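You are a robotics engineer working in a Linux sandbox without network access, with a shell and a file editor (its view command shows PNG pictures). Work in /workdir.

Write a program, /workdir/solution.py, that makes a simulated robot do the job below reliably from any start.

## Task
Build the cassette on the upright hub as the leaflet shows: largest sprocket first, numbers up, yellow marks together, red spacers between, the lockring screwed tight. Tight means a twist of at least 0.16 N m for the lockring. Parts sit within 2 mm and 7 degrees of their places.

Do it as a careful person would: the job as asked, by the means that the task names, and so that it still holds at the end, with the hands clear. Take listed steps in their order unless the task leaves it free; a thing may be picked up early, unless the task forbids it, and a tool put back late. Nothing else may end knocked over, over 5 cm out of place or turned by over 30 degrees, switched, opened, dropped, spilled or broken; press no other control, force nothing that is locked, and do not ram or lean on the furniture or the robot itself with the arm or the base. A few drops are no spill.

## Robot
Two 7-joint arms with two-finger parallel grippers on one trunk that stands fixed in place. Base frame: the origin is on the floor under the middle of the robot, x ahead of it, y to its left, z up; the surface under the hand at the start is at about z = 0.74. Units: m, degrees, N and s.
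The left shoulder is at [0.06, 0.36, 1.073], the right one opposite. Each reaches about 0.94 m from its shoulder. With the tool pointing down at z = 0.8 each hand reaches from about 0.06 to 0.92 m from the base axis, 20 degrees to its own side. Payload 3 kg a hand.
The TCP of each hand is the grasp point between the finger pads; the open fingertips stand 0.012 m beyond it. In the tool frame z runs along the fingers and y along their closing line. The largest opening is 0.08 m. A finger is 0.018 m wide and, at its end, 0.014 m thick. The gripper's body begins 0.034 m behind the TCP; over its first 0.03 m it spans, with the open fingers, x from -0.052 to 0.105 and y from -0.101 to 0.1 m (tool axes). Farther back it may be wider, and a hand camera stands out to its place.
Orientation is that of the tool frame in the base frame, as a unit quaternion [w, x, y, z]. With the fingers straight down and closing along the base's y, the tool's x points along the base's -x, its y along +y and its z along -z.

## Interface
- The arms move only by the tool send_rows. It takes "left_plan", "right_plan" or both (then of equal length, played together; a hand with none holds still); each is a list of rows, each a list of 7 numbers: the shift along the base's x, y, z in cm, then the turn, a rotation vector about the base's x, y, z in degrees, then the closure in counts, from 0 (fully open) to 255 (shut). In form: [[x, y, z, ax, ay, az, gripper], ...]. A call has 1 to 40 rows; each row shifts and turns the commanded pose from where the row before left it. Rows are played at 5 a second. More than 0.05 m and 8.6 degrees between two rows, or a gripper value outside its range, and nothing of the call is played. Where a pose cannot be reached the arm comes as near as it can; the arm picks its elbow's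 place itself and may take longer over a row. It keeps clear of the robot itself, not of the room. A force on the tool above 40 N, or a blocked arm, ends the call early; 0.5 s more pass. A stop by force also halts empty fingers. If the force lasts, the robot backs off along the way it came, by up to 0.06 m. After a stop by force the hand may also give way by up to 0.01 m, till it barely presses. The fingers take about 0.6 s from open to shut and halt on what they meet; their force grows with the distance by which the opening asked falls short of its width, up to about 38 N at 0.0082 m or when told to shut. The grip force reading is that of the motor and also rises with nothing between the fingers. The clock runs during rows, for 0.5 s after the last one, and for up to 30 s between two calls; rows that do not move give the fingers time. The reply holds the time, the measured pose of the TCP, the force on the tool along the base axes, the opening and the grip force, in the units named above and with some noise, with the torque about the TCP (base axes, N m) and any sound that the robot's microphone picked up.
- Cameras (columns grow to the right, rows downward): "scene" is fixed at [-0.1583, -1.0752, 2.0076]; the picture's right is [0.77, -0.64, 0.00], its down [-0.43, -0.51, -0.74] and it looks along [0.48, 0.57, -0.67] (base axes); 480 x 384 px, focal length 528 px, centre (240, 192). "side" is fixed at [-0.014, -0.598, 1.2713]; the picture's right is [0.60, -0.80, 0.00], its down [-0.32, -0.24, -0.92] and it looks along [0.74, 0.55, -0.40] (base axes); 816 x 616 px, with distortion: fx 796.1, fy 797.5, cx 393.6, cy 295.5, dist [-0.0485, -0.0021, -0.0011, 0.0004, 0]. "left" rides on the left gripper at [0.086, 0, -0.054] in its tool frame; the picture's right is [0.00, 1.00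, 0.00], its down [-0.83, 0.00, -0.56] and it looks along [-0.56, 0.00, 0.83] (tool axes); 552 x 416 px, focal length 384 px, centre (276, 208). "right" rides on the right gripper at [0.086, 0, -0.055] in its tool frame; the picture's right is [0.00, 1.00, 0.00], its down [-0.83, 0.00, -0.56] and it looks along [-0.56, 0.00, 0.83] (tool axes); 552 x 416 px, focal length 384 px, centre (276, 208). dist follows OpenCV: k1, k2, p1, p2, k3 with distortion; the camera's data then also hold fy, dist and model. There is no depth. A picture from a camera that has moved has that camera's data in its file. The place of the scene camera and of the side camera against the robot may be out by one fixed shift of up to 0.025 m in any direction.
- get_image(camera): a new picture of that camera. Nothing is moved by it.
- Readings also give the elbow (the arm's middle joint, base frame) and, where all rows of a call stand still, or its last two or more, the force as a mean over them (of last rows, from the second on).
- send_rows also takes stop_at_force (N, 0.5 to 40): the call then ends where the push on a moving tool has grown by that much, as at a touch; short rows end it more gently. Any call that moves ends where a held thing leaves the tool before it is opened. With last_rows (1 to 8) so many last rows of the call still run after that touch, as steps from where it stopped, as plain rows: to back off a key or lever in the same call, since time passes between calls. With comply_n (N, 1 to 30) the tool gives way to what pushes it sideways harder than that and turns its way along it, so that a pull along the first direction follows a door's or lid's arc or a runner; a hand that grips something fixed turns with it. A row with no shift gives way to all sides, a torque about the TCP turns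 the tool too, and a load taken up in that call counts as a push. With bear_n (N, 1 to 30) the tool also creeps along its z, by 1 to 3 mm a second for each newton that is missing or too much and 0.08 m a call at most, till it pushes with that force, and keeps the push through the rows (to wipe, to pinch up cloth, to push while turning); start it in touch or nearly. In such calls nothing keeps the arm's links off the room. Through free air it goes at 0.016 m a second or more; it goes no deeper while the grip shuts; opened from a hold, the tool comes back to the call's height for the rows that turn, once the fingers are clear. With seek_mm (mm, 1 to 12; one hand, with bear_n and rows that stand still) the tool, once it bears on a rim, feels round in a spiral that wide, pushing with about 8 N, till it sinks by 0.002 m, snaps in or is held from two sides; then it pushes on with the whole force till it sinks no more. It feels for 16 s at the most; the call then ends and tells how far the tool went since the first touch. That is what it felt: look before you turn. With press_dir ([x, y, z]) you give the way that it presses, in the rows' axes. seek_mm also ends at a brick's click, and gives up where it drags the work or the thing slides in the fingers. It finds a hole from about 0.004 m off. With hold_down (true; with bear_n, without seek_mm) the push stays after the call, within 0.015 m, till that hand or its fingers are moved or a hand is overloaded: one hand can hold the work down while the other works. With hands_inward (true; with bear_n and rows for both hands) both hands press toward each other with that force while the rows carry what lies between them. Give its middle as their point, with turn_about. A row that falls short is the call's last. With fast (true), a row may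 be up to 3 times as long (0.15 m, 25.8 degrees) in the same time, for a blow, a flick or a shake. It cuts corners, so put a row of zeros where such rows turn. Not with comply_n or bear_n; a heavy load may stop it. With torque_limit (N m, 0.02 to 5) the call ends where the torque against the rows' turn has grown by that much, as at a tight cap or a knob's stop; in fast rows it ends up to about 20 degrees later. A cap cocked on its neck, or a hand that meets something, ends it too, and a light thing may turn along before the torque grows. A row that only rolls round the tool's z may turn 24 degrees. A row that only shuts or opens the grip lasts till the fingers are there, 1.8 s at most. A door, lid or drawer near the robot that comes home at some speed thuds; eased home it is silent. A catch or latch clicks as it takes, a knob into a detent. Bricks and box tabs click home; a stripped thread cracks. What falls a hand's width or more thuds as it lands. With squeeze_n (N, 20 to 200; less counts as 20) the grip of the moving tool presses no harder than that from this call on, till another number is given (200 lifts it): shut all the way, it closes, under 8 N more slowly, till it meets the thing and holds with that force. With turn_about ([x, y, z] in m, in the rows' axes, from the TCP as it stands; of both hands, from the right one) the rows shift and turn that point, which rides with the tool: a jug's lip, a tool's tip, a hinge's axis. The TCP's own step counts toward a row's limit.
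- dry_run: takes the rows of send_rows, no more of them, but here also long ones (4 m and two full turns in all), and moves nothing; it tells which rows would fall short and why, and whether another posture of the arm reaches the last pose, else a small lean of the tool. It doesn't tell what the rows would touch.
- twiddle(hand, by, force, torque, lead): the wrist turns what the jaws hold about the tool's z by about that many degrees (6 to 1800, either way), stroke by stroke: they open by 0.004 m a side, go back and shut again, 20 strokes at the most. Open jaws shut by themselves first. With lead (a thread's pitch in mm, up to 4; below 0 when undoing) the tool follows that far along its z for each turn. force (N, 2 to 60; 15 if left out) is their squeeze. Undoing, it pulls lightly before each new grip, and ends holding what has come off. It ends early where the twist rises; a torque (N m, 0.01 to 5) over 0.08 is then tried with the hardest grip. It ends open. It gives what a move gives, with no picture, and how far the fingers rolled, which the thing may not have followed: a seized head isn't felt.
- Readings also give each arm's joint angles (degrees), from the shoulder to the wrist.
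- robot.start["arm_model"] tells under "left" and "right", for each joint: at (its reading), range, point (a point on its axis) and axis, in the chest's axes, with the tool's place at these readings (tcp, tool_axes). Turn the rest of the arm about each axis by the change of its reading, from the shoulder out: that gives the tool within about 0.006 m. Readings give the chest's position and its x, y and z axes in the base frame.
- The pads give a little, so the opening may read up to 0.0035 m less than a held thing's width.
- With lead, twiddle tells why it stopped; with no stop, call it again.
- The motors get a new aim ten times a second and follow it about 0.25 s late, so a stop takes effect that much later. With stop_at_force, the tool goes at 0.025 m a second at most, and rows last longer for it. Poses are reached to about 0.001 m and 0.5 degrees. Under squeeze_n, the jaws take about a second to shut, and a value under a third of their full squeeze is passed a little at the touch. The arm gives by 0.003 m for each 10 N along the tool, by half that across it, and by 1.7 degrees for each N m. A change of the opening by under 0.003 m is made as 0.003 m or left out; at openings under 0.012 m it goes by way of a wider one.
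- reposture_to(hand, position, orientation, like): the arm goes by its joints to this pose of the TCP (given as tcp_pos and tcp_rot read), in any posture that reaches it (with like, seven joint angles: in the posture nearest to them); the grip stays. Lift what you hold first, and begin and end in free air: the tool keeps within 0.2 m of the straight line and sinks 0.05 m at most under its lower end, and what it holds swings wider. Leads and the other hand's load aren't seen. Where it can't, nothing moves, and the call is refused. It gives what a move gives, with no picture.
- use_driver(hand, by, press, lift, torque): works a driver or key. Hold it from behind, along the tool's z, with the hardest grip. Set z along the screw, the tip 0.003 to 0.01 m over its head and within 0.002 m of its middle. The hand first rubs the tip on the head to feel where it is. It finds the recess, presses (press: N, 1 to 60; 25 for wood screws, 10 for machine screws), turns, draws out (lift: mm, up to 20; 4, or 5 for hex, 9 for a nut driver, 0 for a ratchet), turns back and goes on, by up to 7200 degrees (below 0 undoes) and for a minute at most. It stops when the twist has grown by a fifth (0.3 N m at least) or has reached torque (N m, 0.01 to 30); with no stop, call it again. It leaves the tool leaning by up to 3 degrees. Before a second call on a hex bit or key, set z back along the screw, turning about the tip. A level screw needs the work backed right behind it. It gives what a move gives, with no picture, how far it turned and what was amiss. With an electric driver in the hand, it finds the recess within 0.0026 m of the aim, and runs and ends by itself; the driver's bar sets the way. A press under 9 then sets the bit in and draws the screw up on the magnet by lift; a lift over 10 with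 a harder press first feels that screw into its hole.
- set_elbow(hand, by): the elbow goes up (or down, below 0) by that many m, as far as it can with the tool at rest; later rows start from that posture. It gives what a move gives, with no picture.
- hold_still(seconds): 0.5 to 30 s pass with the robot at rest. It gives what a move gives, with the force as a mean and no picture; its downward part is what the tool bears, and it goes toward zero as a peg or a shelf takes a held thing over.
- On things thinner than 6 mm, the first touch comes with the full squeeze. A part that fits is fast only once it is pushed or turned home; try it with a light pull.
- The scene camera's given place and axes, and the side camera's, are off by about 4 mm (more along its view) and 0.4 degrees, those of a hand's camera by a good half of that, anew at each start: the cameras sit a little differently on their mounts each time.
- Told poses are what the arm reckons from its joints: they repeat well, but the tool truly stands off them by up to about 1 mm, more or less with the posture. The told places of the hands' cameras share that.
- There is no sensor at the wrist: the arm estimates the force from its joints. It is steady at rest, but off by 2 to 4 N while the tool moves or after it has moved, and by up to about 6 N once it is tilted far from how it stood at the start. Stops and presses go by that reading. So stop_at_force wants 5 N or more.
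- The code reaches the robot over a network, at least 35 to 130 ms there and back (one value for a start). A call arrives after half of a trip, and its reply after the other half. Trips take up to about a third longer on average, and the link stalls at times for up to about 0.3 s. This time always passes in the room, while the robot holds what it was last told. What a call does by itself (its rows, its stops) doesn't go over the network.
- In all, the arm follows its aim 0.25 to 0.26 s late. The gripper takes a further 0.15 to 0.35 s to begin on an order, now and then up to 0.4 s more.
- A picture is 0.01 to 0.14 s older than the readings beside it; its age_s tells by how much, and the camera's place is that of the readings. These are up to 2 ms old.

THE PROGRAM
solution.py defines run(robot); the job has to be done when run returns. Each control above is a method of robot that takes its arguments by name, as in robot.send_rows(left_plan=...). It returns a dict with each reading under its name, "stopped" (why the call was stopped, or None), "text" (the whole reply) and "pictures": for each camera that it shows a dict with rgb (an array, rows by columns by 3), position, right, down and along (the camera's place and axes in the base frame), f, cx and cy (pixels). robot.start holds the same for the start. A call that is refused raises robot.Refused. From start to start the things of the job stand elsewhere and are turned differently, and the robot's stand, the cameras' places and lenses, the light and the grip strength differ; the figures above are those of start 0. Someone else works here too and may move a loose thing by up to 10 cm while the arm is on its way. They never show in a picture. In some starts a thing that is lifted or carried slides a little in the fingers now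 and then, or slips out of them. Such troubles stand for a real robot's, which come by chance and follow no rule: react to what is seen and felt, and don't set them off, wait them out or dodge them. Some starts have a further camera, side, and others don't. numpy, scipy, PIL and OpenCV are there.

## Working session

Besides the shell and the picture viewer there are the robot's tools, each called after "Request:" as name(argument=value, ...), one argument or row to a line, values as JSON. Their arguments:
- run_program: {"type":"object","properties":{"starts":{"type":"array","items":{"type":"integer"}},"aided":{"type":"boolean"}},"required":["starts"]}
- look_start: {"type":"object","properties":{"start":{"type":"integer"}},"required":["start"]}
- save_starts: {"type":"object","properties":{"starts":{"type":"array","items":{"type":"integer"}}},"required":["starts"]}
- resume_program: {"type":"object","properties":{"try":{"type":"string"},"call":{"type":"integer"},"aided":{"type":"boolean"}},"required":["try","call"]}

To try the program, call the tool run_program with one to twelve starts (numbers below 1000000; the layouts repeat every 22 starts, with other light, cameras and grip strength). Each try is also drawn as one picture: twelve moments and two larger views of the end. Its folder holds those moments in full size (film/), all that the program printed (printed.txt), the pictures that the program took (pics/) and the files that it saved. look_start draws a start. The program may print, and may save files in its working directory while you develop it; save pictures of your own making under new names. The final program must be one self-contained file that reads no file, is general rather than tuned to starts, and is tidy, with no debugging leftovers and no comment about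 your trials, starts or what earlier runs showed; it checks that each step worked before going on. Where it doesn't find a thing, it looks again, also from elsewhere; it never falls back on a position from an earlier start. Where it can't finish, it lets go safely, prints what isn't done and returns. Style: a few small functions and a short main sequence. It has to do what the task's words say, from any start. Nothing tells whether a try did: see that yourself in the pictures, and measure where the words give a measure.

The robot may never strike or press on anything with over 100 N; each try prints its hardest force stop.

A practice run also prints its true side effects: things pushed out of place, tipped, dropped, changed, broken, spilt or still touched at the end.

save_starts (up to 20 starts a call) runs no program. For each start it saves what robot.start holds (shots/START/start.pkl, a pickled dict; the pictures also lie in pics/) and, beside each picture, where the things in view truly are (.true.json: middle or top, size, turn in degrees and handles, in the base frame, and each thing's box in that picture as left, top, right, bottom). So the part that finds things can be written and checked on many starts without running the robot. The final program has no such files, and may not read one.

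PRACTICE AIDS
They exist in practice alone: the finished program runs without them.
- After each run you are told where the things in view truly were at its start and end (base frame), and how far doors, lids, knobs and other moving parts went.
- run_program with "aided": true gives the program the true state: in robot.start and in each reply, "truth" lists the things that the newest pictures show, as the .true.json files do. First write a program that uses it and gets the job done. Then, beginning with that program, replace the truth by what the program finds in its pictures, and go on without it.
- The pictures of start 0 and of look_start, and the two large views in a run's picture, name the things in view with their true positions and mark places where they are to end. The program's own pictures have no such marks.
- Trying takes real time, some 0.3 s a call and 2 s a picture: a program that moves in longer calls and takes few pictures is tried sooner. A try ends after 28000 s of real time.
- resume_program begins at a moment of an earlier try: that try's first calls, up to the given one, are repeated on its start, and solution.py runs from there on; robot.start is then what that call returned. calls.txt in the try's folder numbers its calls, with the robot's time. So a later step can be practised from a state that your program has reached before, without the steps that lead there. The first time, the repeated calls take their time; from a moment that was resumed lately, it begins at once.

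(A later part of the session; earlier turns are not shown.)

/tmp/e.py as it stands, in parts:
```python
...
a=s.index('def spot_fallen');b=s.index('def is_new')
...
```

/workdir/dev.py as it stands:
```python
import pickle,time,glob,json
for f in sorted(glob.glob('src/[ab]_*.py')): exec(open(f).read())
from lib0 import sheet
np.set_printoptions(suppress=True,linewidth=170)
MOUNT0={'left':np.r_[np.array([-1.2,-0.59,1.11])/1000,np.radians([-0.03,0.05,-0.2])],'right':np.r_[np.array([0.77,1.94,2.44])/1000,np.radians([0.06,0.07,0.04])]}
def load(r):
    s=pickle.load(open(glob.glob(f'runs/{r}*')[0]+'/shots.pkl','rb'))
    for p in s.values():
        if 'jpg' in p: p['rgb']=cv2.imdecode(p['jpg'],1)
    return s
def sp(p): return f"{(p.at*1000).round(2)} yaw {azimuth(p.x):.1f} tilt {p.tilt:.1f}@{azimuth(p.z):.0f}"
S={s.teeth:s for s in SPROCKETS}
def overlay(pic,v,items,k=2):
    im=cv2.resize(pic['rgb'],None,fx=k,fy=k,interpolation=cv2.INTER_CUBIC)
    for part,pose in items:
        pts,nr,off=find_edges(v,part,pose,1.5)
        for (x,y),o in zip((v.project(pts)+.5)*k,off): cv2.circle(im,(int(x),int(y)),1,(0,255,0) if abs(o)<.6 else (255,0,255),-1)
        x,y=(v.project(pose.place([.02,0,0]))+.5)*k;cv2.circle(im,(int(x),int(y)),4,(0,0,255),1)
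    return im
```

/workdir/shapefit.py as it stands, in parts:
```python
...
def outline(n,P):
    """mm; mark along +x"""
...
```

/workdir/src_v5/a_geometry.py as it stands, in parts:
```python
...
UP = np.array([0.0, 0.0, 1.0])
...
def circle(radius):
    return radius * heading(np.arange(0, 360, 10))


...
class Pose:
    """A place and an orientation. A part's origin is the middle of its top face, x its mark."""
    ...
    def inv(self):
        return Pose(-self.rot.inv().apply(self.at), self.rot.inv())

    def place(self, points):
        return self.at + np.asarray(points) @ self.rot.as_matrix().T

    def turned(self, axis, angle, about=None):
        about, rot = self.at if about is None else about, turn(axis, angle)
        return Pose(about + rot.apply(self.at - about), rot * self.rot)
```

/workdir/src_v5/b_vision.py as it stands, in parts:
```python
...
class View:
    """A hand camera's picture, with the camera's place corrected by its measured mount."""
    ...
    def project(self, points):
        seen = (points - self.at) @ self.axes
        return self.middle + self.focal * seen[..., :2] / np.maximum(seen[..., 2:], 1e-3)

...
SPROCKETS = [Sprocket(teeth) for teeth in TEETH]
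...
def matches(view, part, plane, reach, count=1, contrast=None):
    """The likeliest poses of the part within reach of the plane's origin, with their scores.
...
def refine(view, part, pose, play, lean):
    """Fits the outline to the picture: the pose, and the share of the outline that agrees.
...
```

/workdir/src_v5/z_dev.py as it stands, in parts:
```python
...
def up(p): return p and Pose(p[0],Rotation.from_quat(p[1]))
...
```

Request:
run_program(
  starts=[22,23,24,25,26,27,28,29],
)

```text
start 22: the program ran to its end; ended at 1510 s after 792 calls; force stops 0; side effects: none; picture: runs/042_start22/film.png
truly, at the start (base frame, m): cassette sprocket middle [0.845, 0.318, 0.775], turned -73.0 degrees; cassette sprocket middle [0.832, 0.158, 0.775], turned -73.0 degrees; cassette sprocket middle [0.722, 0.355, 0.775], turned -93.0 degrees; cassette sprocket middle [0.714, 0.25, 0.775], turned -109.0 degrees; cassette sprocket middle [0.706, 0.138, 0.775], turned -126.0 degrees; spacer ring middle [0.624, 0.357, 0.775], turned -94.0 degrees; spacer ring middle [0.618, 0.282, 0.775], turned -94.0 degrees; spacer ring middle [0.613, 0.208, 0.775], turned -94.0 degrees; spacer ring middle [0.607, 0.133, 0.775], turned -94.0 degrees; cassette sprocket middle [0.817, -0.209, 0.775], turned -99.0 degrees; cassette sprocket middle [0.816, -0.369, 0.775], turned -97.0 degrees; cassette sprocket middle [0.686, -0.218, 0.775], turned -122.0 degrees; cassette sprocket middle [0.691, -0.358, 0.775], turned -122.0 degrees; spacer ring middle [0.595, -0.175, 0.775], turned -90.0 degrees; spacer ring middle [0.594, -0.25, 0.775], turned -90.0 degrees; spacer ring middle [0.593, -0.325, 0.775], turned -90.0 degrees
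truly, at the end (base frame, m): cassette sprocket middle [0.768, -0.015, 0.865], turned -91.0 degrees; cassette sprocket middle [0.768, -0.015, 0.878], turned -90.0 degrees; cassette sprocket middle [0.768, -0.015, 0.899], turned -89.0 degrees; cassette sprocket middle [0.768, -0.015, 0.886], turned -90.0 degrees; cassette sprocket middle [0.768, -0.015, 0.894], turned -89.0 degrees; spacer ring middle [0.768, -0.015, 0.867], turned -89.0 degrees; spacer ring middle [0.768, -0.015, 0.876], turned -90.0 degrees; spacer ring middle [0.768, -0.015, 0.871], turned -90.0 degrees; spacer ring middle [0.768, -0.015, 0.88], turned -89.0 degrees; cassette sprocket middle [0.768, -0.015, 0.874], turned -90.0 degrees; cassette sprocket middle [0.768, -0.015, 0.869], turned -91.0 degrees; cassette sprocket middle [0.768, -0.015, 0.882], turned -89.0 degrees; cassette sprocket middle [0.768, -0.015, 0.89], turned -90.0 degrees; spacer ring middle [0.768, -0.015, 0.888], turned -90.0 degrees; spacer ring middle [0.768, -0.015, 0.884], turned -91.0 degrees; spacer ring middle [0.768, -0.015, 0.892], turned -89.0 degrees
Trying again: sprocket 14 is not in the hand

start 23: the program ran to its end; ended at 1489 s after 900 calls; force stops 0; side effects: none; picture: runs/042_start23/film.png
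truly, at the start (base frame, m): cassette sprocket middle [0.873, 0.459, 0.775], turned -70.0 degrees; cassette sprocket middle [0.868, 0.299, 0.775], turned -70.0 degrees; cassette sprocket middle [0.749, 0.491, 0.775], turned -91.0 degrees; cassette sprocket middle [0.745, 0.385, 0.775], turned -107.0 degrees; cassette sprocket middle [0.742, 0.273, 0.775], turned -123.0 degrees; spacer ring middle [0.65, 0.489, 0.775], turned -92.0 degrees; spacer ring middle [0.648, 0.414, 0.775], turned -92.0 degrees; spacer ring middle [0.646, 0.339, 0.775], turned -92.0 degrees; spacer ring middle [0.644, 0.264, 0.775], turned -92.0 degrees; cassette sprocket middle [0.863, -0.127, 0.775], turned -95.0 degrees; cassette sprocket middle [0.871, -0.287, 0.775], turned -93.0 degrees; cassette sprocket middle [0.733, -0.144, 0.775], turned -119.0 degrees; cassette sprocket middle [0.746, -0.283, 0.775], turned -119.0 degrees; spacer ring middle [0.639, -0.106, 0.775], turned -87.0 degrees; spacer ring middle [0.643, -0.181, 0.775], turned -87.0 degrees; spacer ring middle [0.646, -0.256, 0.775], turned -87.0 degrees
truly, at the end (base frame, m): cassette sprocket middle [0.768, 0.085, 0.865], turned -91.0 degrees; cassette sprocket middle [0.768, 0.085, 0.878], turned -91.0 degrees; cassette sprocket middle [0.768, 0.085, 0.899], turned -90.0 degrees; cassette sprocket middle [0.768, 0.085, 0.886], turned -90.0 degrees; cassette sprocket middle [0.768, 0.085, 0.894], turned -91.0 degrees; spacer ring middle [0.768, 0.085, 0.897], turned -91.0 degrees; spacer ring middle [0.768, 0.085, 0.884], turned -90.0 degrees; spacer ring middle [0.768, 0.085, 0.888], turned -90.0 degrees; spacer ring middle [0.768, 0.085, 0.892], turned -90.0 degrees; cassette sprocket middle [0.769, 0.085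, 0.874], turned -91.0 degrees; cassette sprocket middle [0.768, 0.085, 0.869], turned -91.0 degrees; cassette sprocket middle [0.768, 0.085, 0.882], turned -90.0 degrees; cassette sprocket middle [0.768, 0.085, 0.89], turned -90.0 degrees; spacer ring middle [0.768, 0.085, 0.88], turned -90.0 degrees; spacer ring middle [0.768, 0.085, 0.871], turned -91.0 degrees; spacer ring middle [0.768, 0.085, 0.876], turned -90.0 degrees

start 24: the program ran to its end; ended at 1619 s after 860 calls; force stops 0; side effects: none; picture: runs/042_start24/film.png
truly, at the start (base frame, m): cassette sprocket middle [0.861, 0.32, 0.775], turned -65.0 degrees; cassette sprocket middle [0.87, 0.16, 0.775], turned -65.0 degrees; cassette sprocket middle [0.734, 0.341, 0.775], turned -86.0 degrees; cassette sprocket middle [0.74, 0.235, 0.775], turned -102.0 degrees; cassette sprocket middle [0.747, 0.123, 0.775], turned -118.0 degrees; spacer ring middle [0.637, 0.329, 0.775], turned -87.0 degrees; spacer ring middle [0.641, 0.255, 0.775], turned -87.0 degrees; spacer ring middle [0.645, 0.18, 0.775], turned -87.0 degrees; spacer ring middle [0.65, 0.105, 0.775], turned -87.0 degrees; cassette sprocket middle [0.848, -0.207, 0.775], turned -107.0 degrees; cassette sprocket middle [0.823, -0.365, 0.775], turned -105.0 degrees; cassette sprocket middle [0.717, -0.197, 0.775], turned -131.0 degrees; cassette sprocket middle [0.701, -0.336, 0.775], turned -130.0 degrees; spacer ring middle [0.633, -0.14, 0.775], turned -99.0 degrees; spacer ring middle [0.621, -0.215, 0.775], turned -99.0 degrees; spacer ring middle [0.61, -0.289, 0.775], turned -99.0 degrees
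truly, at the end (base frame, m): cassette sprocket middle [0.768, -0.015, 0.865], turned -91.0 degrees; cassette sprocket middle [0.768, -0.015, 0.878], turned -91.0 degrees; cassette sprocket middle [0.768, -0.015, 0.899], turned -90.0 degrees; cassette sprocket middle [0.768, -0.015, 0.886], turned -91.0 degrees; cassette sprocket middle [0.768, -0.015, 0.894], turned -91.0 degrees; spacer ring middle [0.768, -0.015, 0.867], turned -89.0 degrees; spacer ring middle [0.768, -0.015, 0.88], turned -90.0 degrees; spacer ring middle [0.768, -0.015, 0.871], turned -89.0 degrees; spacer ring middle [0.768, -0.015, 0.876], turned -89.0 degrees; cassette sprocket middle [0.768, -0.015, 0.874], turned -90.0 degrees; cassette sprocket middle [0.768, -0.015, 0.869], turned -90.0 degrees; cassette sprocket middle [0.768, -0.015, 0.882], turned -89.0 degrees; cassette sprocket middle [0.768, -0.015, 0.89], turned -92.0 degrees; spacer ring middle [0.768, -0.015, 0.892], turned -90.0 degrees; spacer ring middle [0.768, -0.015, 0.897], turned -90.0 degrees; spacer ring middle [0.768, -0.015, 0.888], turned -91.0 degrees
Trying again: lockring is not where it was

start 25: the program ran to its end; ended at 1524 s after 943 calls; force stops 0; side effects: none; picture: runs/042_start25/film.png
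truly, at the start (base frame, m): cassette sprocket middle [0.837, 0.441, 0.775], turned -69.0 degrees; cassette sprocket middle [0.835, 0.281, 0.775], turned -69.0 degrees; cassette sprocket middle [0.712, 0.47, 0.775], turned -90.0 degrees; cassette sprocket middle [0.711, 0.364, 0.775], turned -106.0 degrees; cassette sprocket middle [0.709, 0.252, 0.775], turned -122.0 degrees; spacer ring middle [0.614, 0.466, 0.775], turned -91.0 degrees; spacer ring middle [0.613, 0.391, 0.775], turned -91.0 degrees; spacer ring middle [0.612, 0.316, 0.775], turned -91.0 degrees; spacer ring middle [0.611, 0.241, 0.775], turned -91.0 degrees; cassette sprocket middle [0.848, -0.102, 0.775], turned -100.0 degrees; cassette sprocket middle [0.842, -0.262, 0.775], turned -99.0 degrees; cassette sprocket middle [0.716, -0.107, 0.775], turned -124.0 degrees; cassette sprocket middle [0.717, -0.248, 0.775], turned -124.0 degrees; spacer ring middle [0.626, -0.062, 0.775], turned -92.0 degrees; spacer ring middle [0.623, -0.136, 0.775], turned -92.0 degrees; spacer ring middle [0.62, -0.211, 0.775], turned -92.0 degrees
truly, at the end (base frame, m): cassette sprocket middle [0.768, 0.085, 0.865], turned -90.0 degrees; cassette sprocket middle [0.768, 0.085, 0.878], turned -91.0 degrees; cassette sprocket middle [0.768, 0.085, 0.899], turned -91.0 degrees; cassette sprocket middle [0.768, 0.085, 0.886], turned -90.0 degrees; cassette sprocket middle [0.768, 0.085, 0.894], turned -91.0 degrees; spacer ring middle [0.768, 0.085, 0.897], turned -89.0 degrees; spacer ring middle [0.768, 0.085, 0.884], turned -114.0 degrees; spacer ring middle [0.768, 0.085, 0.888], turned -90.0 degrees; spacer ring middle [0.768, 0.085, 0.892], turned -89.0 degrees; cassette sprocket middle [0.768, 0.085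, 0.874], turned -90.0 degrees; cassette sprocket middle [0.768, 0.085, 0.869], turned -90.0 degrees; cassette sprocket middle [0.768, 0.085, 0.882], turned -90.0 degrees; cassette sprocket middle [0.768, 0.085, 0.89], turned -90.0 degrees; spacer ring middle [0.768, 0.085, 0.88], turned -90.0 degrees; spacer ring middle [0.768, 0.085, 0.876], turned -89.0 degrees; spacer ring middle [0.768, 0.085, 0.867], turned -91.0 degrees

start 26: the program ran to its end; ended at 1690 s after 1009 calls; force stops 0; side effects: none; picture: runs/042_start26/film.png
truly, at the start (base frame, m): cassette sprocket middle [0.827, 0.265, 0.775], turned -70.0 degrees; cassette sprocket middle [0.822, 0.105, 0.775], turned -70.0 degrees; cassette sprocket middle [0.703, 0.297, 0.775], turned -91.0 degrees; cassette sprocket middle [0.7, 0.191, 0.775], turned -107.0 degrees; cassette sprocket middle [0.697, 0.079, 0.775], turned -123.0 degrees; spacer ring middle [0.605, 0.295, 0.775], turned -92.0 degrees; spacer ring middle [0.603, 0.22, 0.775], turned -92.0 degrees; spacer ring middle [0.601, 0.145, 0.775], turned -92.0 degrees; spacer ring middle [0.598, 0.07, 0.775], turned -92.0 degrees; cassette sprocket middle [0.82, -0.233, 0.775], turned -91.0 degrees; cassette sprocket middle [0.84, -0.391, 0.775], turned -89.0 degrees; cassette sprocket middle [0.692, -0.259, 0.775], turned -115.0 degrees; cassette sprocket middle [0.715, -0.397, 0.775], turned -114.0 degrees; spacer ring middle [0.595, -0.228, 0.775], turned -83.0 degrees; spacer ring middle [0.604, -0.302, 0.775], turned -83.0 degrees; spacer ring middle [0.614, -0.377, 0.775], turned -83.0 degrees
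truly, at the end (base frame, m): cassette sprocket middle [0.768, -0.065, 0.865], turned -90.0 degrees; cassette sprocket middle [0.768, -0.065, 0.878], turned -90.0 degrees; cassette sprocket middle [0.768, -0.065, 0.899], turned -90.0 degrees; cassette sprocket middle [0.768, -0.065, 0.886], turned -90.0 degrees; cassette sprocket middle [0.768, -0.065, 0.894], turned -90.0 degrees; spacer ring middle [0.768, -0.065, 0.88], turned -54.0 degrees; spacer ring middle [0.768, -0.065, 0.876], turned -106.0 degrees; spacer ring middle [0.768, -0.065, 0.871], turned -105.0 degrees; spacer ring middle [0.768, -0.065, 0.867], turned -81.0 degrees; cassette sprocket middle [0.768, -0.065, 0.874], turned -90.0 degrees; cassette sprocket middle [0.768, -0.065, 0.869], turned -90.0 degrees; cassette sprocket middle [0.768, -0.065, 0.882], turned -89.0 degrees; cassette sprocket middle [0.768, -0.065, 0.89], turned -91.0 degrees; spacer ring middle [0.768, -0.065, 0.884], turned -90.0 degrees; spacer ring middle [0.768, -0.065, 0.888], turned -89.0 degrees; spacer ring middle [0.768, -0.065, 0.892], turned -91.0 degrees
Trying again: stopped in row 5 (right hand): the held thing left the tool; the commanded pose is now the measured one

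start 27: the program ran to its end; ended at 1476 s after 809 calls; force stops 0; side effects: none; picture: runs/042_start27/film.png
truly, at the start (base frame, m): cassette sprocket middle [0.851, 0.396, 0.775], turned -75.0 degrees; cassette sprocket middle [0.832, 0.238, 0.775], turned -75.0 degrees; cassette sprocket middle [0.73, 0.439, 0.775], turned -96.0 degrees; cassette sprocket middle [0.717, 0.334, 0.775], turned -112.0 degrees; cassette sprocket middle [0.704, 0.223, 0.775], turned -128.0 degrees; spacer ring middle [0.632, 0.445, 0.775], turned -97.0 degrees; spacer ring middle [0.623, 0.371, 0.775], turned -97.0 degrees; spacer ring middle [0.614, 0.296, 0.775], turned -97.0 degrees; spacer ring middle [0.605, 0.222, 0.775], turned -97.0 degrees; cassette sprocket middle [0.844, -0.182, 0.775], turned -93.0 degrees; cassette sprocket middle [0.858, -0.341, 0.775], turned -92.0 degrees; cassette sprocket middle [0.715, -0.203, 0.775], turned -117.0 degrees; cassette sprocket middle [0.733, -0.342, 0.775], turned -117.0 degrees; spacer ring middle [0.619, -0.168, 0.775], turned -85.0 degrees; spacer ring middle [0.626, -0.243, 0.775], turned -85.0 degrees; spacer ring middle [0.632, -0.318, 0.775], turned -85.0 degrees
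truly, at the end (base frame, m): cassette sprocket middle [0.768, 0.035, 0.865], turned -89.0 degrees; cassette sprocket middle [0.768, 0.035, 0.878], turned -91.0 degrees; cassette sprocket middle [0.768, 0.035, 0.899], turned -90.0 degrees; cassette sprocket middle [0.768, 0.035, 0.886], turned -90.0 degrees; cassette sprocket middle [0.768, 0.035, 0.894], turned -91.0 degrees; spacer ring middle [0.768, 0.035, 0.888], turned -90.0 degrees; spacer ring middle [0.768, 0.035, 0.884], turned -90.0 degrees; spacer ring middle [0.768, 0.035, 0.892], turned -89.0 degrees; spacer ring middle [0.768, 0.035, 0.897], turned -88.0 degrees; cassette sprocket middle [0.768, 0.035, 0.874], turned -90.0 degrees; cassette sprocket middle [0.768, 0.035, 0.869], turned -90.0 degrees; cassette sprocket middle [0.768, 0.035, 0.882], turned -90.0 degrees; cassette sprocket middle [0.768, 0.035, 0.89], turned -90.0 degrees; spacer ring middle [0.768, 0.035, 0.871], turned -90.0 degrees; spacer ring middle [0.768, 0.035, 0.876], turned -91.0 degrees; spacer ring middle [0.768, 0.035, 0.88], turned -94.0 degrees

start 28: the program ran to its end; ended at 1567 s after 868 calls; force stops 0; side effects: none; picture: runs/042_start28/film.png
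truly, at the start (base frame, m): cassette sprocket middle [0.813, 0.377, 0.775], turned -67.0 degrees; cassette sprocket middle [0.818, 0.217, 0.775], turned -67.0 degrees; cassette sprocket middle [0.687, 0.402, 0.775], turned -87.0 degrees; cassette sprocket middle [0.691, 0.296, 0.775], turned -103.0 degrees; cassette sprocket middle [0.694, 0.184, 0.775], turned -119.0 degrees; spacer ring middle [0.59, 0.393, 0.775], turned -88.0 degrees; spacer ring middle [0.592, 0.318, 0.775], turned -88.0 degrees; spacer ring middle [0.594, 0.243, 0.775], turned -88.0 degrees; spacer ring middle [0.596, 0.168, 0.775], turned -88.0 degrees; cassette sprocket middle [0.872, -0.217, 0.775], turned -100.0 degrees; cassette sprocket middle [0.868, -0.377, 0.775], turned -98.0 degrees; cassette sprocket middle [0.741, -0.223, 0.775], turned -123.0 degrees; cassette sprocket middle [0.743, -0.364, 0.775], turned -123.0 degrees; spacer ring middle [0.65, -0.179, 0.775], turned -92.0 degrees; spacer ring middle [0.648, -0.253, 0.775], turned -92.0 degrees; spacer ring middle [0.646, -0.328, 0.775], turned -92.0 degrees
truly, at the end (base frame, m): cassette sprocket middle [0.768, -0.015, 0.865], turned -90.0 degrees; cassette sprocket middle [0.768, -0.015, 0.878], turned -90.0 degrees; cassette sprocket middle [0.768, -0.015, 0.899], turned -90.0 degrees; cassette sprocket middle [0.768, -0.015, 0.886], turned -91.0 degrees; cassette sprocket middle [0.768, -0.015, 0.894], turned -90.0 degrees; spacer ring middle [0.768, -0.015, 0.867], turned -89.0 degrees; spacer ring middle [0.768, -0.015, 0.876], turned -89.0 degrees; spacer ring middle [0.768, -0.015, 0.871], turned -89.0 degrees; spacer ring middle [0.768, -0.015, 0.88], turned -89.0 degrees; cassette sprocket middle [0.768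, -0.015, 0.874], turned -91.0 degrees; cassette sprocket middle [0.768, -0.015, 0.869], turned -91.0 degrees; cassette sprocket middle [0.768, -0.015, 0.882], turned -90.0 degrees; cassette sprocket middle [0.768, -0.015, 0.89], turned -90.0 degrees; spacer ring middle [0.768, -0.015, 0.884], turned -92.0 degrees; spacer ring middle [0.768, -0.015, 0.892], turned -90.0 degrees; spacer ring middle [0.768, -0.015, 0.897], turned -91.0 degrees
Trying again: the left hand fell short

start 29: the program ran to its end; ended at 1511 s after 827 calls; force stops 0; side effects: none; picture: runs/042_start29/film.png
truly, at the start (base frame, m): cassette sprocket middle [0.833, 0.399, 0.775], turned -62.0 degrees; cassette sprocket middle [0.852, 0.24, 0.775], turned -61.0 degrees; cassette sprocket middle [0.705, 0.412, 0.775], turned -82.0 degrees; cassette sprocket middle [0.718, 0.307, 0.775], turned -98.0 degrees; cassette sprocket middle [0.732, 0.195, 0.775], turned -114.0 degrees; spacer ring middle [0.609, 0.394, 0.775], turned -83.0 degrees; spacer ring middle [0.618, 0.32, 0.775], turned -83.0 degrees; spacer ring middle [0.627, 0.246, 0.775], turned -83.0 degrees; spacer ring middle [0.636, 0.171, 0.775], turned -83.0 degrees; cassette sprocket middle [0.852, -0.2, 0.775], turned -101.0 degrees; cassette sprocket middle [0.844, -0.359, 0.775], turned -99.0 degrees; cassette sprocket middle [0.721, -0.203, 0.775], turned -125.0 degrees; cassette sprocket middle [0.72, -0.343, 0.775], turned -124.0 degrees; spacer ring middle [0.631, -0.156, 0.775], turned -93.0 degrees; spacer ring middle [0.627, -0.231, 0.775], turned -93.0 degrees; spacer ring middle [0.623, -0.306, 0.775], turned -93.0 degrees
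truly, at the end (base frame, m): cassette sprocket middle [0.768, -0.015, 0.865], turned -89.0 degrees; cassette sprocket middle [0.768, -0.015, 0.878], turned -90.0 degrees; cassette sprocket middle [0.768, -0.015, 0.899], turned -90.0 degrees; cassette sprocket middle [0.768, -0.015, 0.886], turned -89.0 degrees; cassette sprocket middle [0.768, -0.015, 0.894], turned -90.0 degrees; spacer ring middle [0.768, -0.015, 0.88], turned -83.0 degrees; spacer ring middle [0.768, -0.015, 0.876], turned -90.0 degrees; spacer ring middle [0.768, -0.015, 0.867], turned -89.0 degrees; spacer ring middle [0.768, -0.015, 0.871], turned -95.0 degrees; cassette sprocket middle [0.769, -0.015, 0.874], turned -90.0 degrees; cassette sprocket middle [0.768, -0.015, 0.869], turned -89.0 degrees; cassette sprocket middle [0.768, -0.015, 0.882], turned -90.0 degrees; cassette sprocket middle [0.768, -0.015, 0.89], turned -91.0 degrees; spacer ring middle [0.768, -0.015, 0.888], turned -91.0 degrees; spacer ring middle [0.768, -0.015, 0.892], turned -90.0 degrees; spacer ring middle [0.768, -0.015, 0.897], turned -90.0 degrees
Trying again: sprocket 16 is not in the hand
```

```bash
cd /workdir; for s in 22 23 24 25 26 27 28 29; do echo "== $s"; grep "TW" runs/042_start$s/log.txt | tail -1 | cut -c1-150; grep "SEAT lockring" runs/042_start$s/log.txt | tail -1| cut -c1-120; grep -c "pressed" runs/042_start$s/log.txt;  grep -B7 -A4 SETBACK runs/042_start$s/log.txt | sed -E 's/(\[[0-9]+\]){6,}/[..]/; s/ +/ /g'| cut -c1-190; done
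```

```text
== 22
TW 0.0024 [-0.47  0.03  1.7 ] the twist at the wrist rose to the torque asked for
[140]SEAT lockring [-0.25 -0.08  0.18] yaw 1.0 tilt 0.8 57 0.97
2
[113]SEAT spacer [-0.32 -0.19 -0.49] yaw 0.1 tilt 1.2 165 0.86
===== sprocket 14 [704.41 136.81 777.44] yaw 144.0 tilt 0.9@36
grip sprocket 14 side 126 lean -3.0
[114]take sprocket 14 [704.23 137.09 776.9 ] yaw 144.0 tilt 0.5@-166 1.0
 miss [-0.53 0.02 0.21]
 gripped 0.0609
[115] sight rel [1.06 5.35 8.39] yaw 10.7 tilt 4.9 -35 0.28 moved [-0.85 -5.6 3.14]
SETBACK sprocket 14 is not in the hand
[..]survey missing [] ['lockring [629.55 -35.91 748.46] yaw -0.0 tilt 1.8@-116']
[124]SEAT sprocket 14 [-1.99 0.46 6.39] yaw -11.6 tilt 13.8 170 0.42
===== sprocket 14 [703.89 138.33 777.48] yaw 139.6 tilt 0.6@53
grip sprocket 14 side 126 lean -3.0
== 23
TW 0.0024 [-0.62 -0.46  2.2 ] the twist at the wrist rose to the torque asked for
[131]SEAT lockring [-0.55 -0.06 -0.25] yaw 0.1 tilt 0.9 70 0.97
3
== 24
TW 0.0024 [-0.72  0.52  1.5 ] the twist at the wrist rose to the torque asked for
[152]SEAT lockring [-0.93 -0.02 -0.98] yaw 0.3 tilt 1.1 -180 0.98
4
fallen grip [664.41 -42.48 754.88] yaw 172.4 tilt 164.0@-8 hits 0 0
 miss [0.29 0.28 0.62]
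 gripped 0.0388 0.0404
 right t=1308.8 [614.3 -15.1 759.4] F[-0.7, -0.4, 2.0] w0.0388 stopped in row 12 (right hand): FORCE
 set down [ 0.38 -0.07 2.25]
grip lockring side 135 lean -0.0
[139]take lockring [608.25 -9.14 744.07] yaw -172.8 tilt 3.7@167 0.0833
SETBACK lockring is not where it was
[..]survey missing [] ['lockring [566.29 16.47 748.5 ] yaw -0.0 tilt 2.7@-105']
[148]SEAT lockring [ 3.09 -4.08 3.68] yaw -2.2 tilt 32.0 -157 0.31
===== lockring [566.29 16.47 748.5 ] yaw -0.0 tilt 2.7@-105
grip lockring side 0 lean 0.0
== 25
TW 0.0024 [ 1.01 -0.11  2.9 ] the twist at the wrist rose to the torque asked for
[146]SEAT lockring [-0.6   0.06 -0.35] yaw -0.0 tilt 0.8 -166 1.0
3
== 26
TW 0.0024 [0.85 0.52 1.3 ] the twist at the wrist rose to the torque asked for
[153]SEAT lockring [-0.26  0.08  0.33] yaw 0.2 tilt 0.6 123 0.92
2
[50] sight rel [-0.11 -0.46 1.69] yaw -0.2 tilt 0.3 114 0.65 moved [-0.04 -0.06 -0.14]
 reached [ 0.02 -0.01 -4.61] yaw 0.3 tilt 0.1@4 release -0.0277
[51]SEAT spacer [-0.26 0.03 -1.09] yaw 0.0 tilt 3.8 176 0.98
===== sprocket 26 [ 840.66 -391.81 777.38] yaw -178.8 tilt 0.2@-101
[52]inspect sprocket 26 [ 840.1 -392.15 777.87] yaw -178.8 tilt 0.3@-177 1.0 [142.41]
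[53]inspect sprocket 26 [ 847.13 -391.86 775.91] yaw -177.7 tilt 24.5@3 0.9968 [108.97]
 right t=410.5 [ 846.4 -392.1 877.1] F[-0.3, 1.1, -0.8] w0.0 stopped in row 5 (right hand): the held thing left the tool
SETBACK stopped in row 5 (right hand): the held thing left the tool; the commanded pose is now the measured one
[..]survey missing ['sprocket 26'] ['lockring [583.57 -89.65 748.4 ] yaw -0.0 tilt 2.4@-151']
 suspect sprocket 26 [ 819.66 -405.2 773.8 ] yaw 168.8 tilt 21.7@-145
[64]inspect sprocket 26 [ 819.56 -406.32 773.41] yaw 168.7 tilt 21.7@-146 1.0 [104.83]
[65]SEAT sprocket 26 [-2.92 -0.44 4.65] yaw -7.7 tilt 7.9 -170 0.48
== 27
TW 0.0024 [-0.47  0.6   2.6 ] the twist at the wrist rose to the torque asked for
[134]SEAT lockring [-0.7  -0.08 -0.66] yaw -0.4 tilt 0.8 31 0.97
5
== 28
TW 0.0024 [0.83 0.02 2.4 ] the twist at the wrist rose to the torque asked for
[155]SEAT lockring [-1.   -0.03 -1.05] yaw 1.5 tilt 1.4 102 0.97
2
[127]SEAT spacer [-0.13 0.25 0.03] yaw -0.0 tilt 1.2 140 0.84
===== sprocket 14 [695.63 185.96 777.61] yaw -3.8 tilt 0.5@93
grip sprocket 14 side -14 lean 3.0
[128]take sprocket 14 [694.41 184.25 776.28] yaw 150.3 tilt 0.2@-94 1.0
 miss [ 0.14 -0.39 0.03]
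 gripped 0.0609
 left t=1098.2 [703.2 161.2 873.5] F[-0.3, -0.3, -0.7] w0.0609 nt 7 at its end (1 is at the shoulder); short by 0.01 m and 1.0 degrees) right_t
SETBACK the left hand fell short
[129][130] left t=1100.8 [702.7 160.4 904.7] F[-1.5, 0.0, -1.2] w0.0609 nt 7 at its end (1 is at the shoulder); short by 0.032 m and 0.0 degrees) right_
[..]survey missing [] ['lockring [648.22 65.86 748.32] yaw 0.0 tilt 0.4@171']
[137]SEAT sprocket 14 [-1.65 1.87 7.11] yaw -8.2 tilt 16.1 157 0.43
===== sprocket 14 [695.04 186.6 777.5 ] yaw 149.8 tilt 0.3@-105
== 29
TW 0.0024 [0.35 0.19 2.2 ] the twist at the wrist rose to the torque asked for
[152]SEAT lockring [-0.82 -0.1  -0.66] yaw 0.4 tilt 0.7 113 0.95
2
 miss [-0.47 -0.13 0.42]
 gripped 0.0691
[113] sight rel [-1.08 -0.97 5.4 ] yaw 0.4 tilt 0.3 26 0.69 moved [ 0.42 0.87 -0.1 ]
[114] sight rel [ 0.08 -0.36 1.67] yaw -0.1 tilt 0.4 130 0.76 moved [ 0.06 -0.35 0.27]
 MISS right [0.64 0.39 3.27] 0.1898 [768.5 -14.4 908.7]
 reached [-0.62 -0.38 -2.73] yaw -0.1 tilt 0.1@-120 release -0.0108
[115] sight rel [ 3.15 -5.09 6.35] yaw -13.5 tilt 8.6 -28 0.24 moved [-2.77 5.13 3.46]
SETBACK sprocket 16 is not in the hand
[..]survey missing [] ['lockring [647.01 -68.39 748.48] yaw -0.0 tilt 1.4@-142']
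[124]SEAT sprocket 16 [-2.5 -0.24 6.44] yaw -10.8 tilt 13.6 -175 0.45
===== sprocket 16 [ 720.33 -343.86 777.07] yaw 144.6 tilt 0.3@90
grip sprocket 16 side 6 lean 0.0
```

```bash
cd /workdir; cat sh.py; sed -n '/===== lockring/,/SETBACK/p' runs/042_start24/log.txt | head -20 | cut -c1-200; python sh.py 042_start22 115; cp v/a.png v/a1.png; python sh.py 042_start29 113 114 115; cp v/a.png v/a2.png;  python sh.py 042_start24 137 138 139 140 141
```

```text
from dev import *
import sys
s=load(sys.argv[1]);names=[int(k) for k in sys.argv[2:]]
ims=[s[k]['rgb'].copy() for k in names]
for k,i in zip(names,ims): cv2.putText(i,str(k),(5,25),0,.8,(255,255,0),2)
sheet(ims,2 if len(ims)<5 else 3,'v/a.png')
===== lockring [666.05 -42.78 748.36] yaw -0.0 tilt 2.4@-75
fallen grip [664.41 -42.48 754.88] yaw 172.4 tilt 164.0@-8 hits 0 0
  miss [0.29 0.28 0.62]
  gripped 0.0388 0.0404
   right t=1308.8 [614.3 -15.1 759.4] F[-0.7, -0.4, 2.0] w0.0388   stopped in row 12 (right hand): FORCE
  set down [ 0.38 -0.07  2.25]
grip lockring side 135 lean -0.0
[139]take lockring [608.25  -9.14 744.07] yaw -172.8 tilt 3.7@167 0.0833
SETBACK lockring is not where it was
===== lockring [566.29  16.47 748.5 ] yaw -0.0 tilt 2.7@-105
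grip lockring side 0 lean 0.0
[149]take lockring [567.24  18.27 748.49] yaw 179.8 tilt 3.2@-178 0.6
  miss [0.06 0.43 0.21]
  gripped 0.0397
   right t=1375.4 [768.3 -14.8 916.7] F[1.5, -0.5, 1.0] w0.0388   stopped in row 7 (right hand): FORCE
ring [ 0.08 -0.56  7.15] yaw 0.2 tilt 0.5@-90
[150]SEAT lockring [-0.73  0.38  4.64] yaw 0.6 tilt 0.7 2 0.88
[151]SEAT lockring [-0.88  0.28  4.83] yaw -0.0 tilt 0.5 -23 0.88
TW 0.0048 [-0.72  0.42  3.  ] 
TW 0.0038 [-0.72  0.22  3.1 ] 
```

View /workdir/v/a2.png

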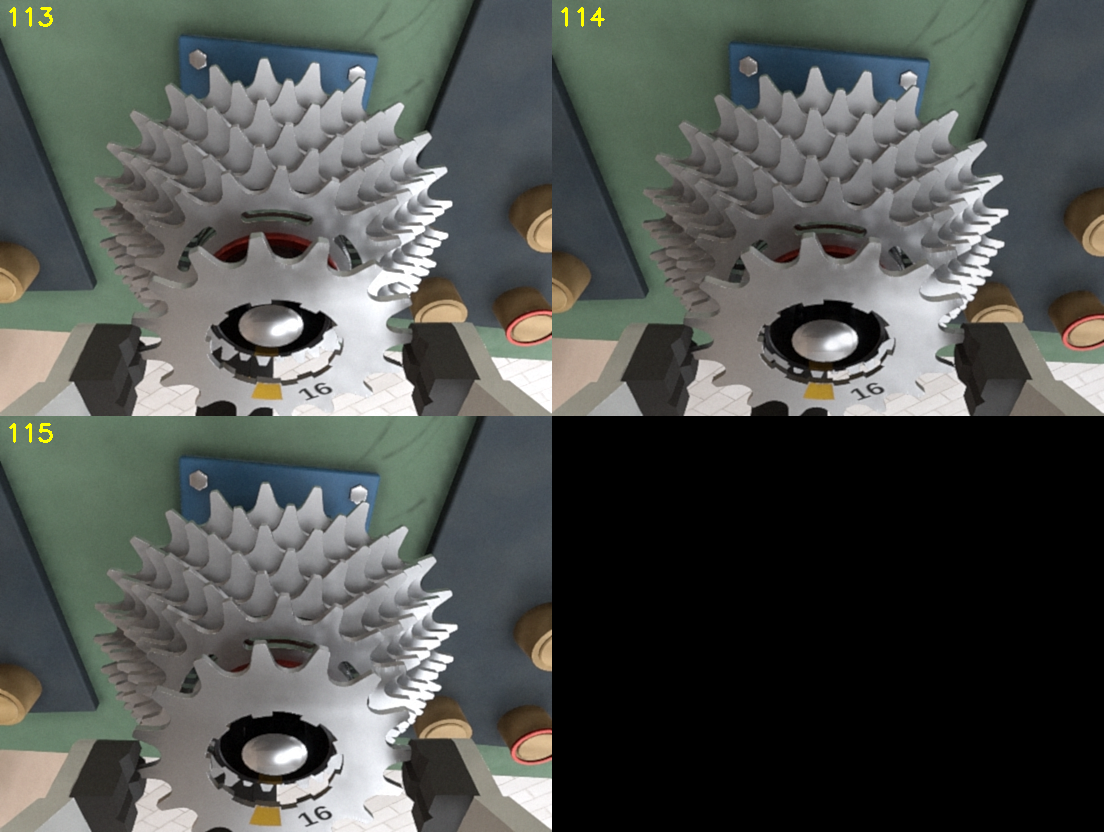

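View /workdir/v/a.png

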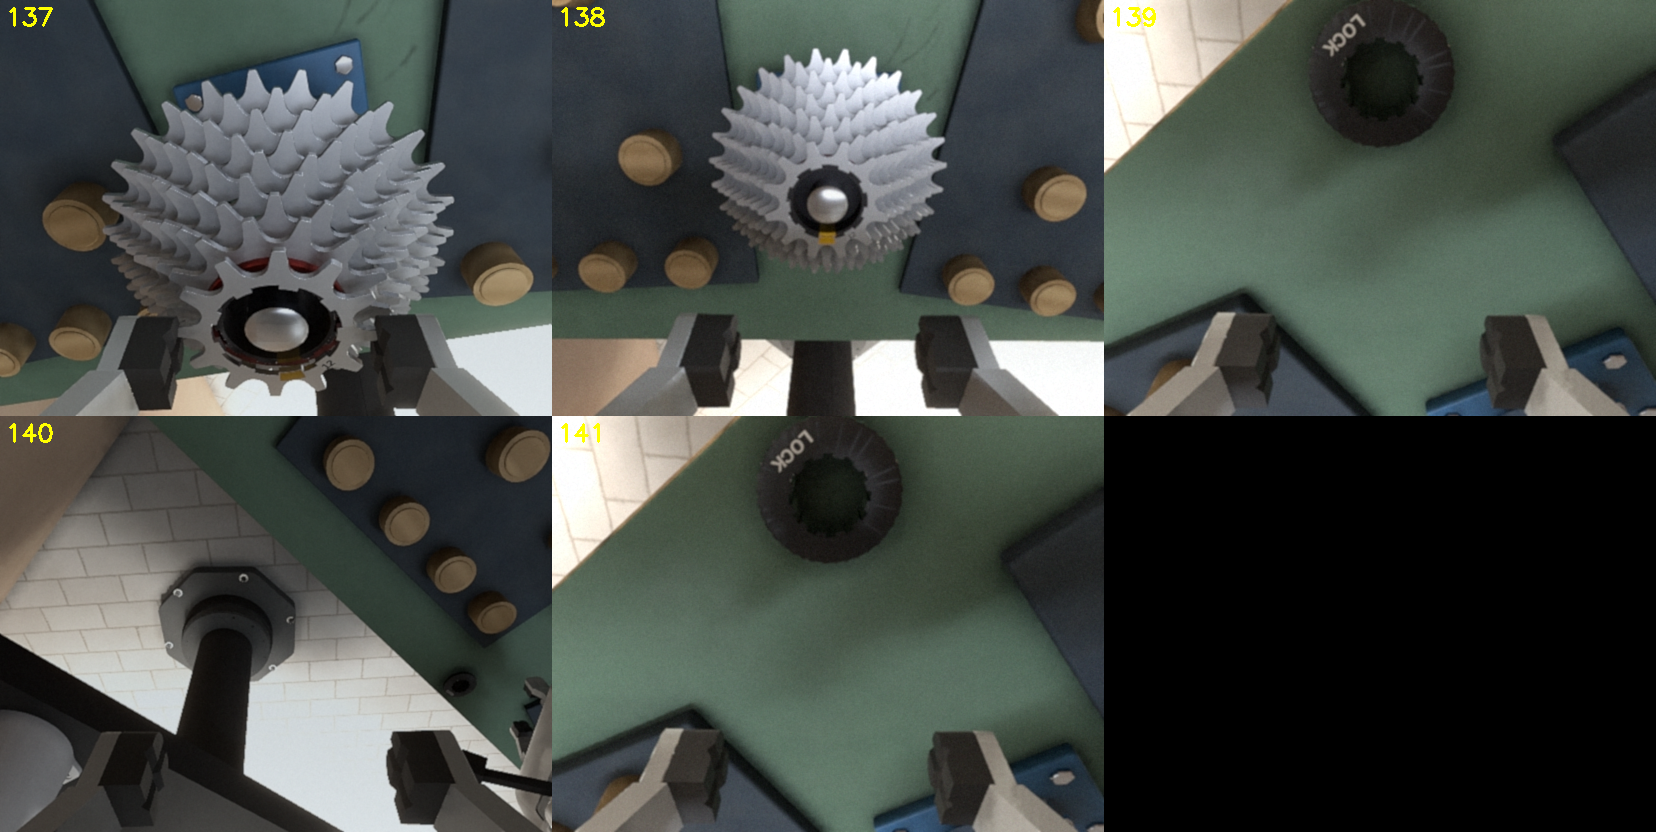

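```bash
cd /workdir; cat dev.py; cat > t18.py <<'EOF'
from dev import *
def V(s): 
    v=View(s,s['mount'],up(s['hub']));return v
S={s.teeth:s for s in SPROCKETS}
s=load('042_start29');hub=up(s[114]['hub']);part=S[16]
g=hub+UP*.0017
p,q=refine(V(s[114]),part,g,.003,4);print(sp(hub.inv()@p),q)
hold=up(s[114]['tool']).inv()@p
e=up(s[115]['tool'])@hold;v=V(s[115]);print('exp',sp(hub.inv()@e))
p,q=refine(v,part,e,.003,4);print(sp(hub.inv()@p),q)
for d in (-7,0,7):
  for sc,m in matches(v,part,e.turned(up(s[115]['tool']).y,d),.015,2): print(d,round(sc,1),sp(hub.inv()@m))
im=cv2.resize(s[115]['rgb'],None,fx=2,fy=2)
for P,c in((e,(255,0,0)),(p,(0,255,0))):
  for u in v.project(P.place(part.outline[:,:3])): cv2.circle(im,tuple((u*2+.5).astype(int)),1,c,-1)
cv2.imwrite('v/a.png',im[380:,200:900,::-1])
EOF
python t18.py
```

```text
import pickle,time,glob,json
for f in sorted(glob.glob('src/[ab]_*.py')): exec(open(f).read())
from lib0 import sheet
np.set_printoptions(suppress=True,linewidth=170)
MOUNT0={'left':np.r_[np.array([-1.2,-0.59,1.11])/1000,np.radians([-0.03,0.05,-0.2])],'right':np.r_[np.array([0.77,1.94,2.44])/1000,np.radians([0.06,0.07,0.04])]}
def load(r):
    s=pickle.load(open(glob.glob(f'runs/{r}*')[0]+'/shots.pkl','rb'))
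    for p in s.values():
        if 'jpg' in p: p['rgb']=cv2.imdecode(p['jpg'],1)
    return s
def sp(p): return f"{(p.at*1000).round(2)} yaw {azimuth(p.x):.1f} tilt {p.tilt:.1f}@{azimuth(p.z):.0f}"
S={s.teeth:s for s in SPROCKETS}
def overlay(pic,v,items,k=2):
    im=cv2.resize(pic['rgb'],None,fx=k,fy=k,interpolation=cv2.INTER_CUBIC)
    for part,pose in items:
        pts,nr,off=find_edges(v,part,pose,1.5)
        for (x,y),o in zip((v.project(pts)+.5)*k,off): cv2.circle(im,(int(x),int(y)),1,(0,255,0) if abs(o)<.6 else (255,0,255),-1)
        x,y=(v.project(pose.place([.02,0,0]))+.5)*k;cv2.circle(im,(int(x),int(y)),4,(0,0,255),1)
    return imTraceback (most recent call last):
  File "/workdir/t18.py", line 5, in <module>
    s=load('042_start29');hub=up(s[114]['hub']);part=S[16]
                              ^^
NameError: name 'up' is not defined. Did you mean: 'np'?
```

View /workdir/v/a.png

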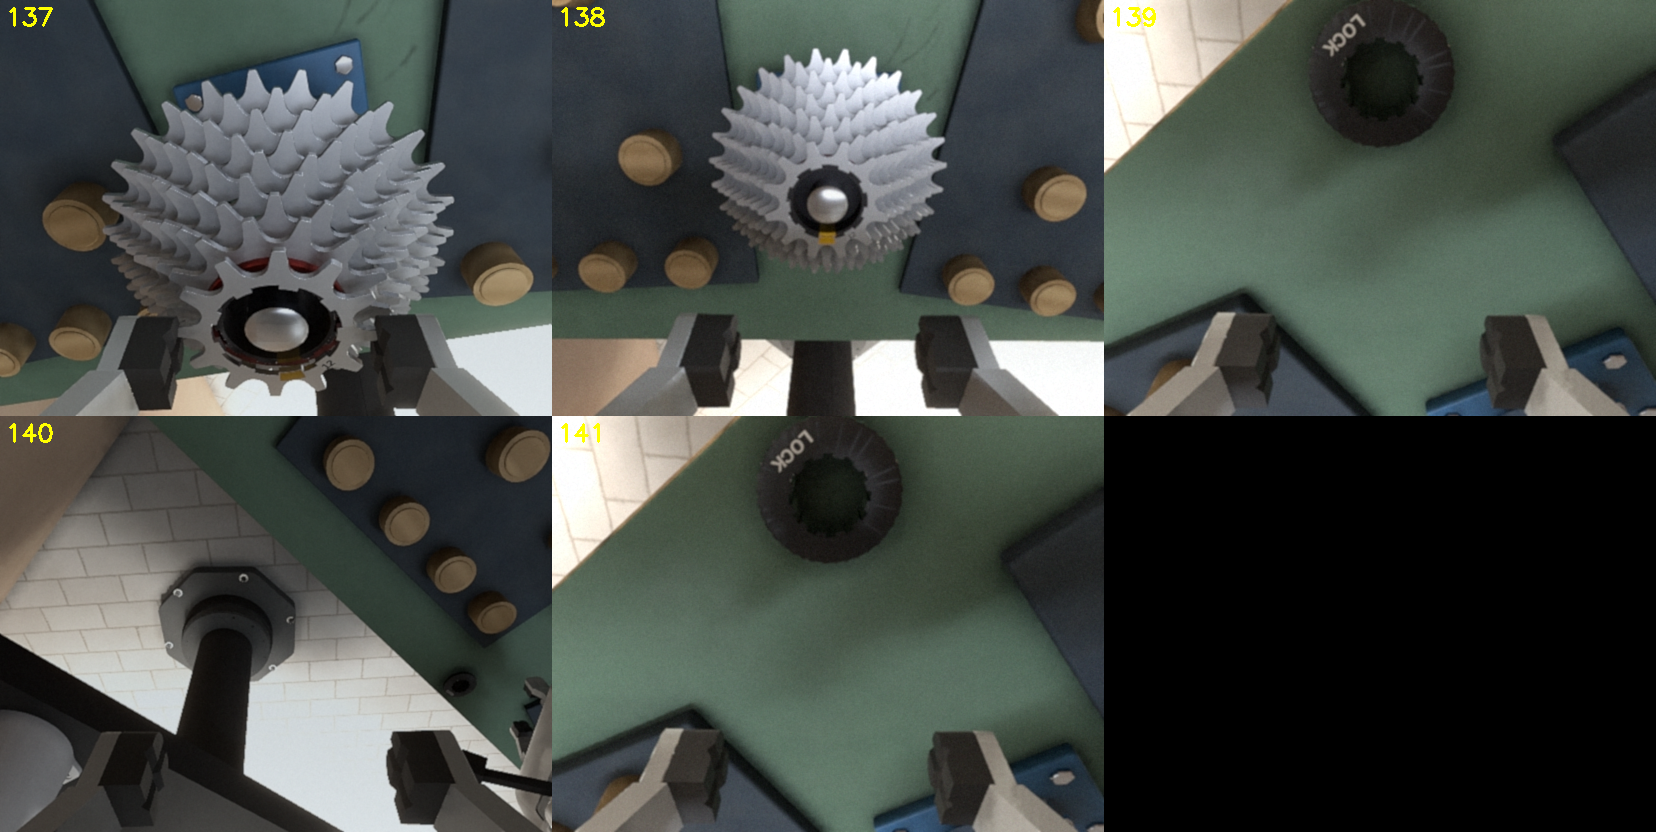

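```bash
cd /workdir; cat >> dev.py <<'EOF'
def up(p): return p and Pose(p[0],Rotation.from_quat(p[1]))
def V(s): return View(s,s['mount'],up(s['hub']))
EOF
python t18.py
```

```text
[-0.46  0.44  1.77] yaw -0.1 tilt 0.4@-50 0.7575757575757576
exp [-0.78 -0.21  2.97] yaw -0.1 tilt 0.2@-175
[-1.05 -0.67  3.78] yaw -0.6 tilt 0.5@34 0.2265625
-7 9.1 [-0.77  6.79  3.05] yaw -11.9 tilt 7.2@-174
-7 0.0 [-56.42 -56.05  -4.7 ] yaw -2.5 tilt 7.2@-174
0 9.4 [-4.77  5.79  2.96] yaw 9.3 tilt 0.2@-175
0 0.0 [-56.9  -56.09   2.76] yaw 2.9 tilt 0.2@-175
7 7.4 [-9.71  3.81  3.98] yaw 6.1 tilt 6.8@6
7 0.0 [-56.47 -56.05  10.23] yaw -0.6 tilt 6.8@6
```

View /workdir/v/a.png

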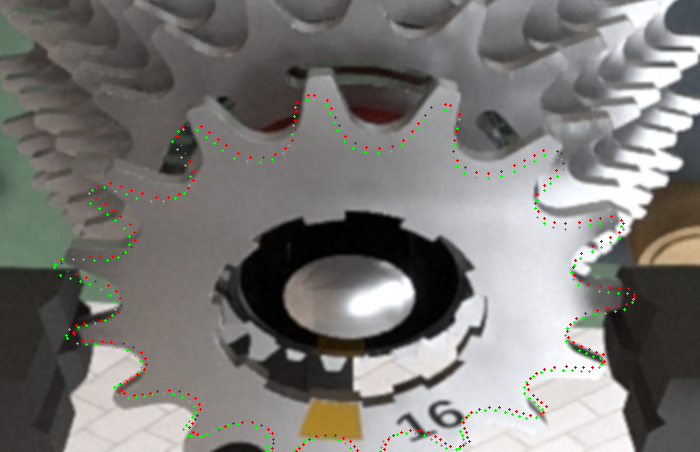

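```bash
cd /workdir; cat > t18.py <<'EOF'
from dev import *
s=load('042_start29');hub=up(s[114]['hub']);part=S[16]
p,q=refine(V(s[114]),part,hub+UP*.0017,.003,4)
e=up(s[115]['tool'])@up(s[114]['tool']).inv()@p;v=V(s[115])
cases=[(s[115],part,e)]
s=load('042_start22');hub=up(s[115]['hub']);cases.append((s[115],S[14],hub+UP*.0056))
ims=[]
for pic,part,e in cases:
  v=V(pic);hub=up(pic['hub']);best=(0,None)
  for d in range(-20,21,4):
    t=time.time();p,q=refine(v,part,e.turned(up(pic['tool']).y,d),.003,4);print(d,sp(hub.inv()@p),round(q,2),round(time.time()-t,3))
    if q>best[0]:best=q,p
  im=cv2.resize(pic['rgb'],None,fx=2,fy=2)
  for P,c in((e,(255,0,0)),(best[1],(0,255,0))):
    for u in v.project(P.place(part.outline[:,:3])): cv2.circle(im,tuple((u*2+.5).astype(int)),1,c,-1)
  ims.append(im[380:,200:900,::-1])
cv2.imwrite('v/a.png',np.hstack(ims))
EOF
python t18.py
```

```text
-20 [-2.16 -0.02  3.55] yaw -3.3 tilt 25.6@176 0.22 0.006
-16 [-1.29 -0.32  2.17] yaw -2.0 tilt 12.2@-177 0.32 0.005
-12 [-0.5  -0.26  3.01] yaw -1.1 tilt 6.3@-178 0.64 0.005
-8 [-0.49 -0.26  3.01] yaw -1.1 tilt 6.3@-177 0.64 0.005
-4 [-0.49 -0.26  3.01] yaw -1.1 tilt 6.3@-177 0.64 0.005
0 [-1.05 -0.67  3.78] yaw -0.6 tilt 0.5@34 0.23 0.006
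4 [0.46 0.07 2.78] yaw 1.4 tilt 4.6@3 0.18 0.006
8 [-2.66 -0.92  4.91] yaw 1.1 tilt 6.5@7 0.21 0.006
12 [-2.2  -0.32  3.54] yaw 0.4 tilt 11.6@-0 0.16 0.006
16 [-4.7  -1.68  5.27] yaw 2.8 tilt 14.5@-5 0.18 0.006
20 [-3.64 -1.64  5.96] yaw -1.1 tilt 22.2@3 0.19 0.006
-20 [-1.08  2.29  5.  ] yaw 2.2 tilt 14.9@-51 0.21 0.006
-16 [-1.02  2.01  4.73] yaw 2.1 tilt 14.5@-56 0.21 0.005
-12 [-0.7   0.89  5.2 ] yaw 2.4 tilt 13.5@-56 0.21 0.005
-8 [-0.8   1.37  5.13] yaw 0.5 tilt 9.0@-53 0.18 0.005
-4 [-1.31  1.95  4.63] yaw -2.2 tilt 3.6@-98 0.24 0.006
0 [-0.8   0.93  4.85] yaw -1.5 tilt 2.8@-77 0.19 0.005
4 [-1.42  3.24  3.66] yaw 0.9 tilt 5.5@95 0.24 0.005
8 [-0.57  0.61  5.42] yaw 0.7 tilt 8.0@107 0.2 0.005
12 [-2.55 -0.74  4.91] yaw 1.3 tilt 12.2@121 0.19 0.005
16 [ 1.5  -0.74  6.34] yaw 2.3 tilt 15.8@123 0.19 0.005
20 [-2.66  3.99  2.22] yaw 5.8 tilt 17.4@127 0.16 0.006
```

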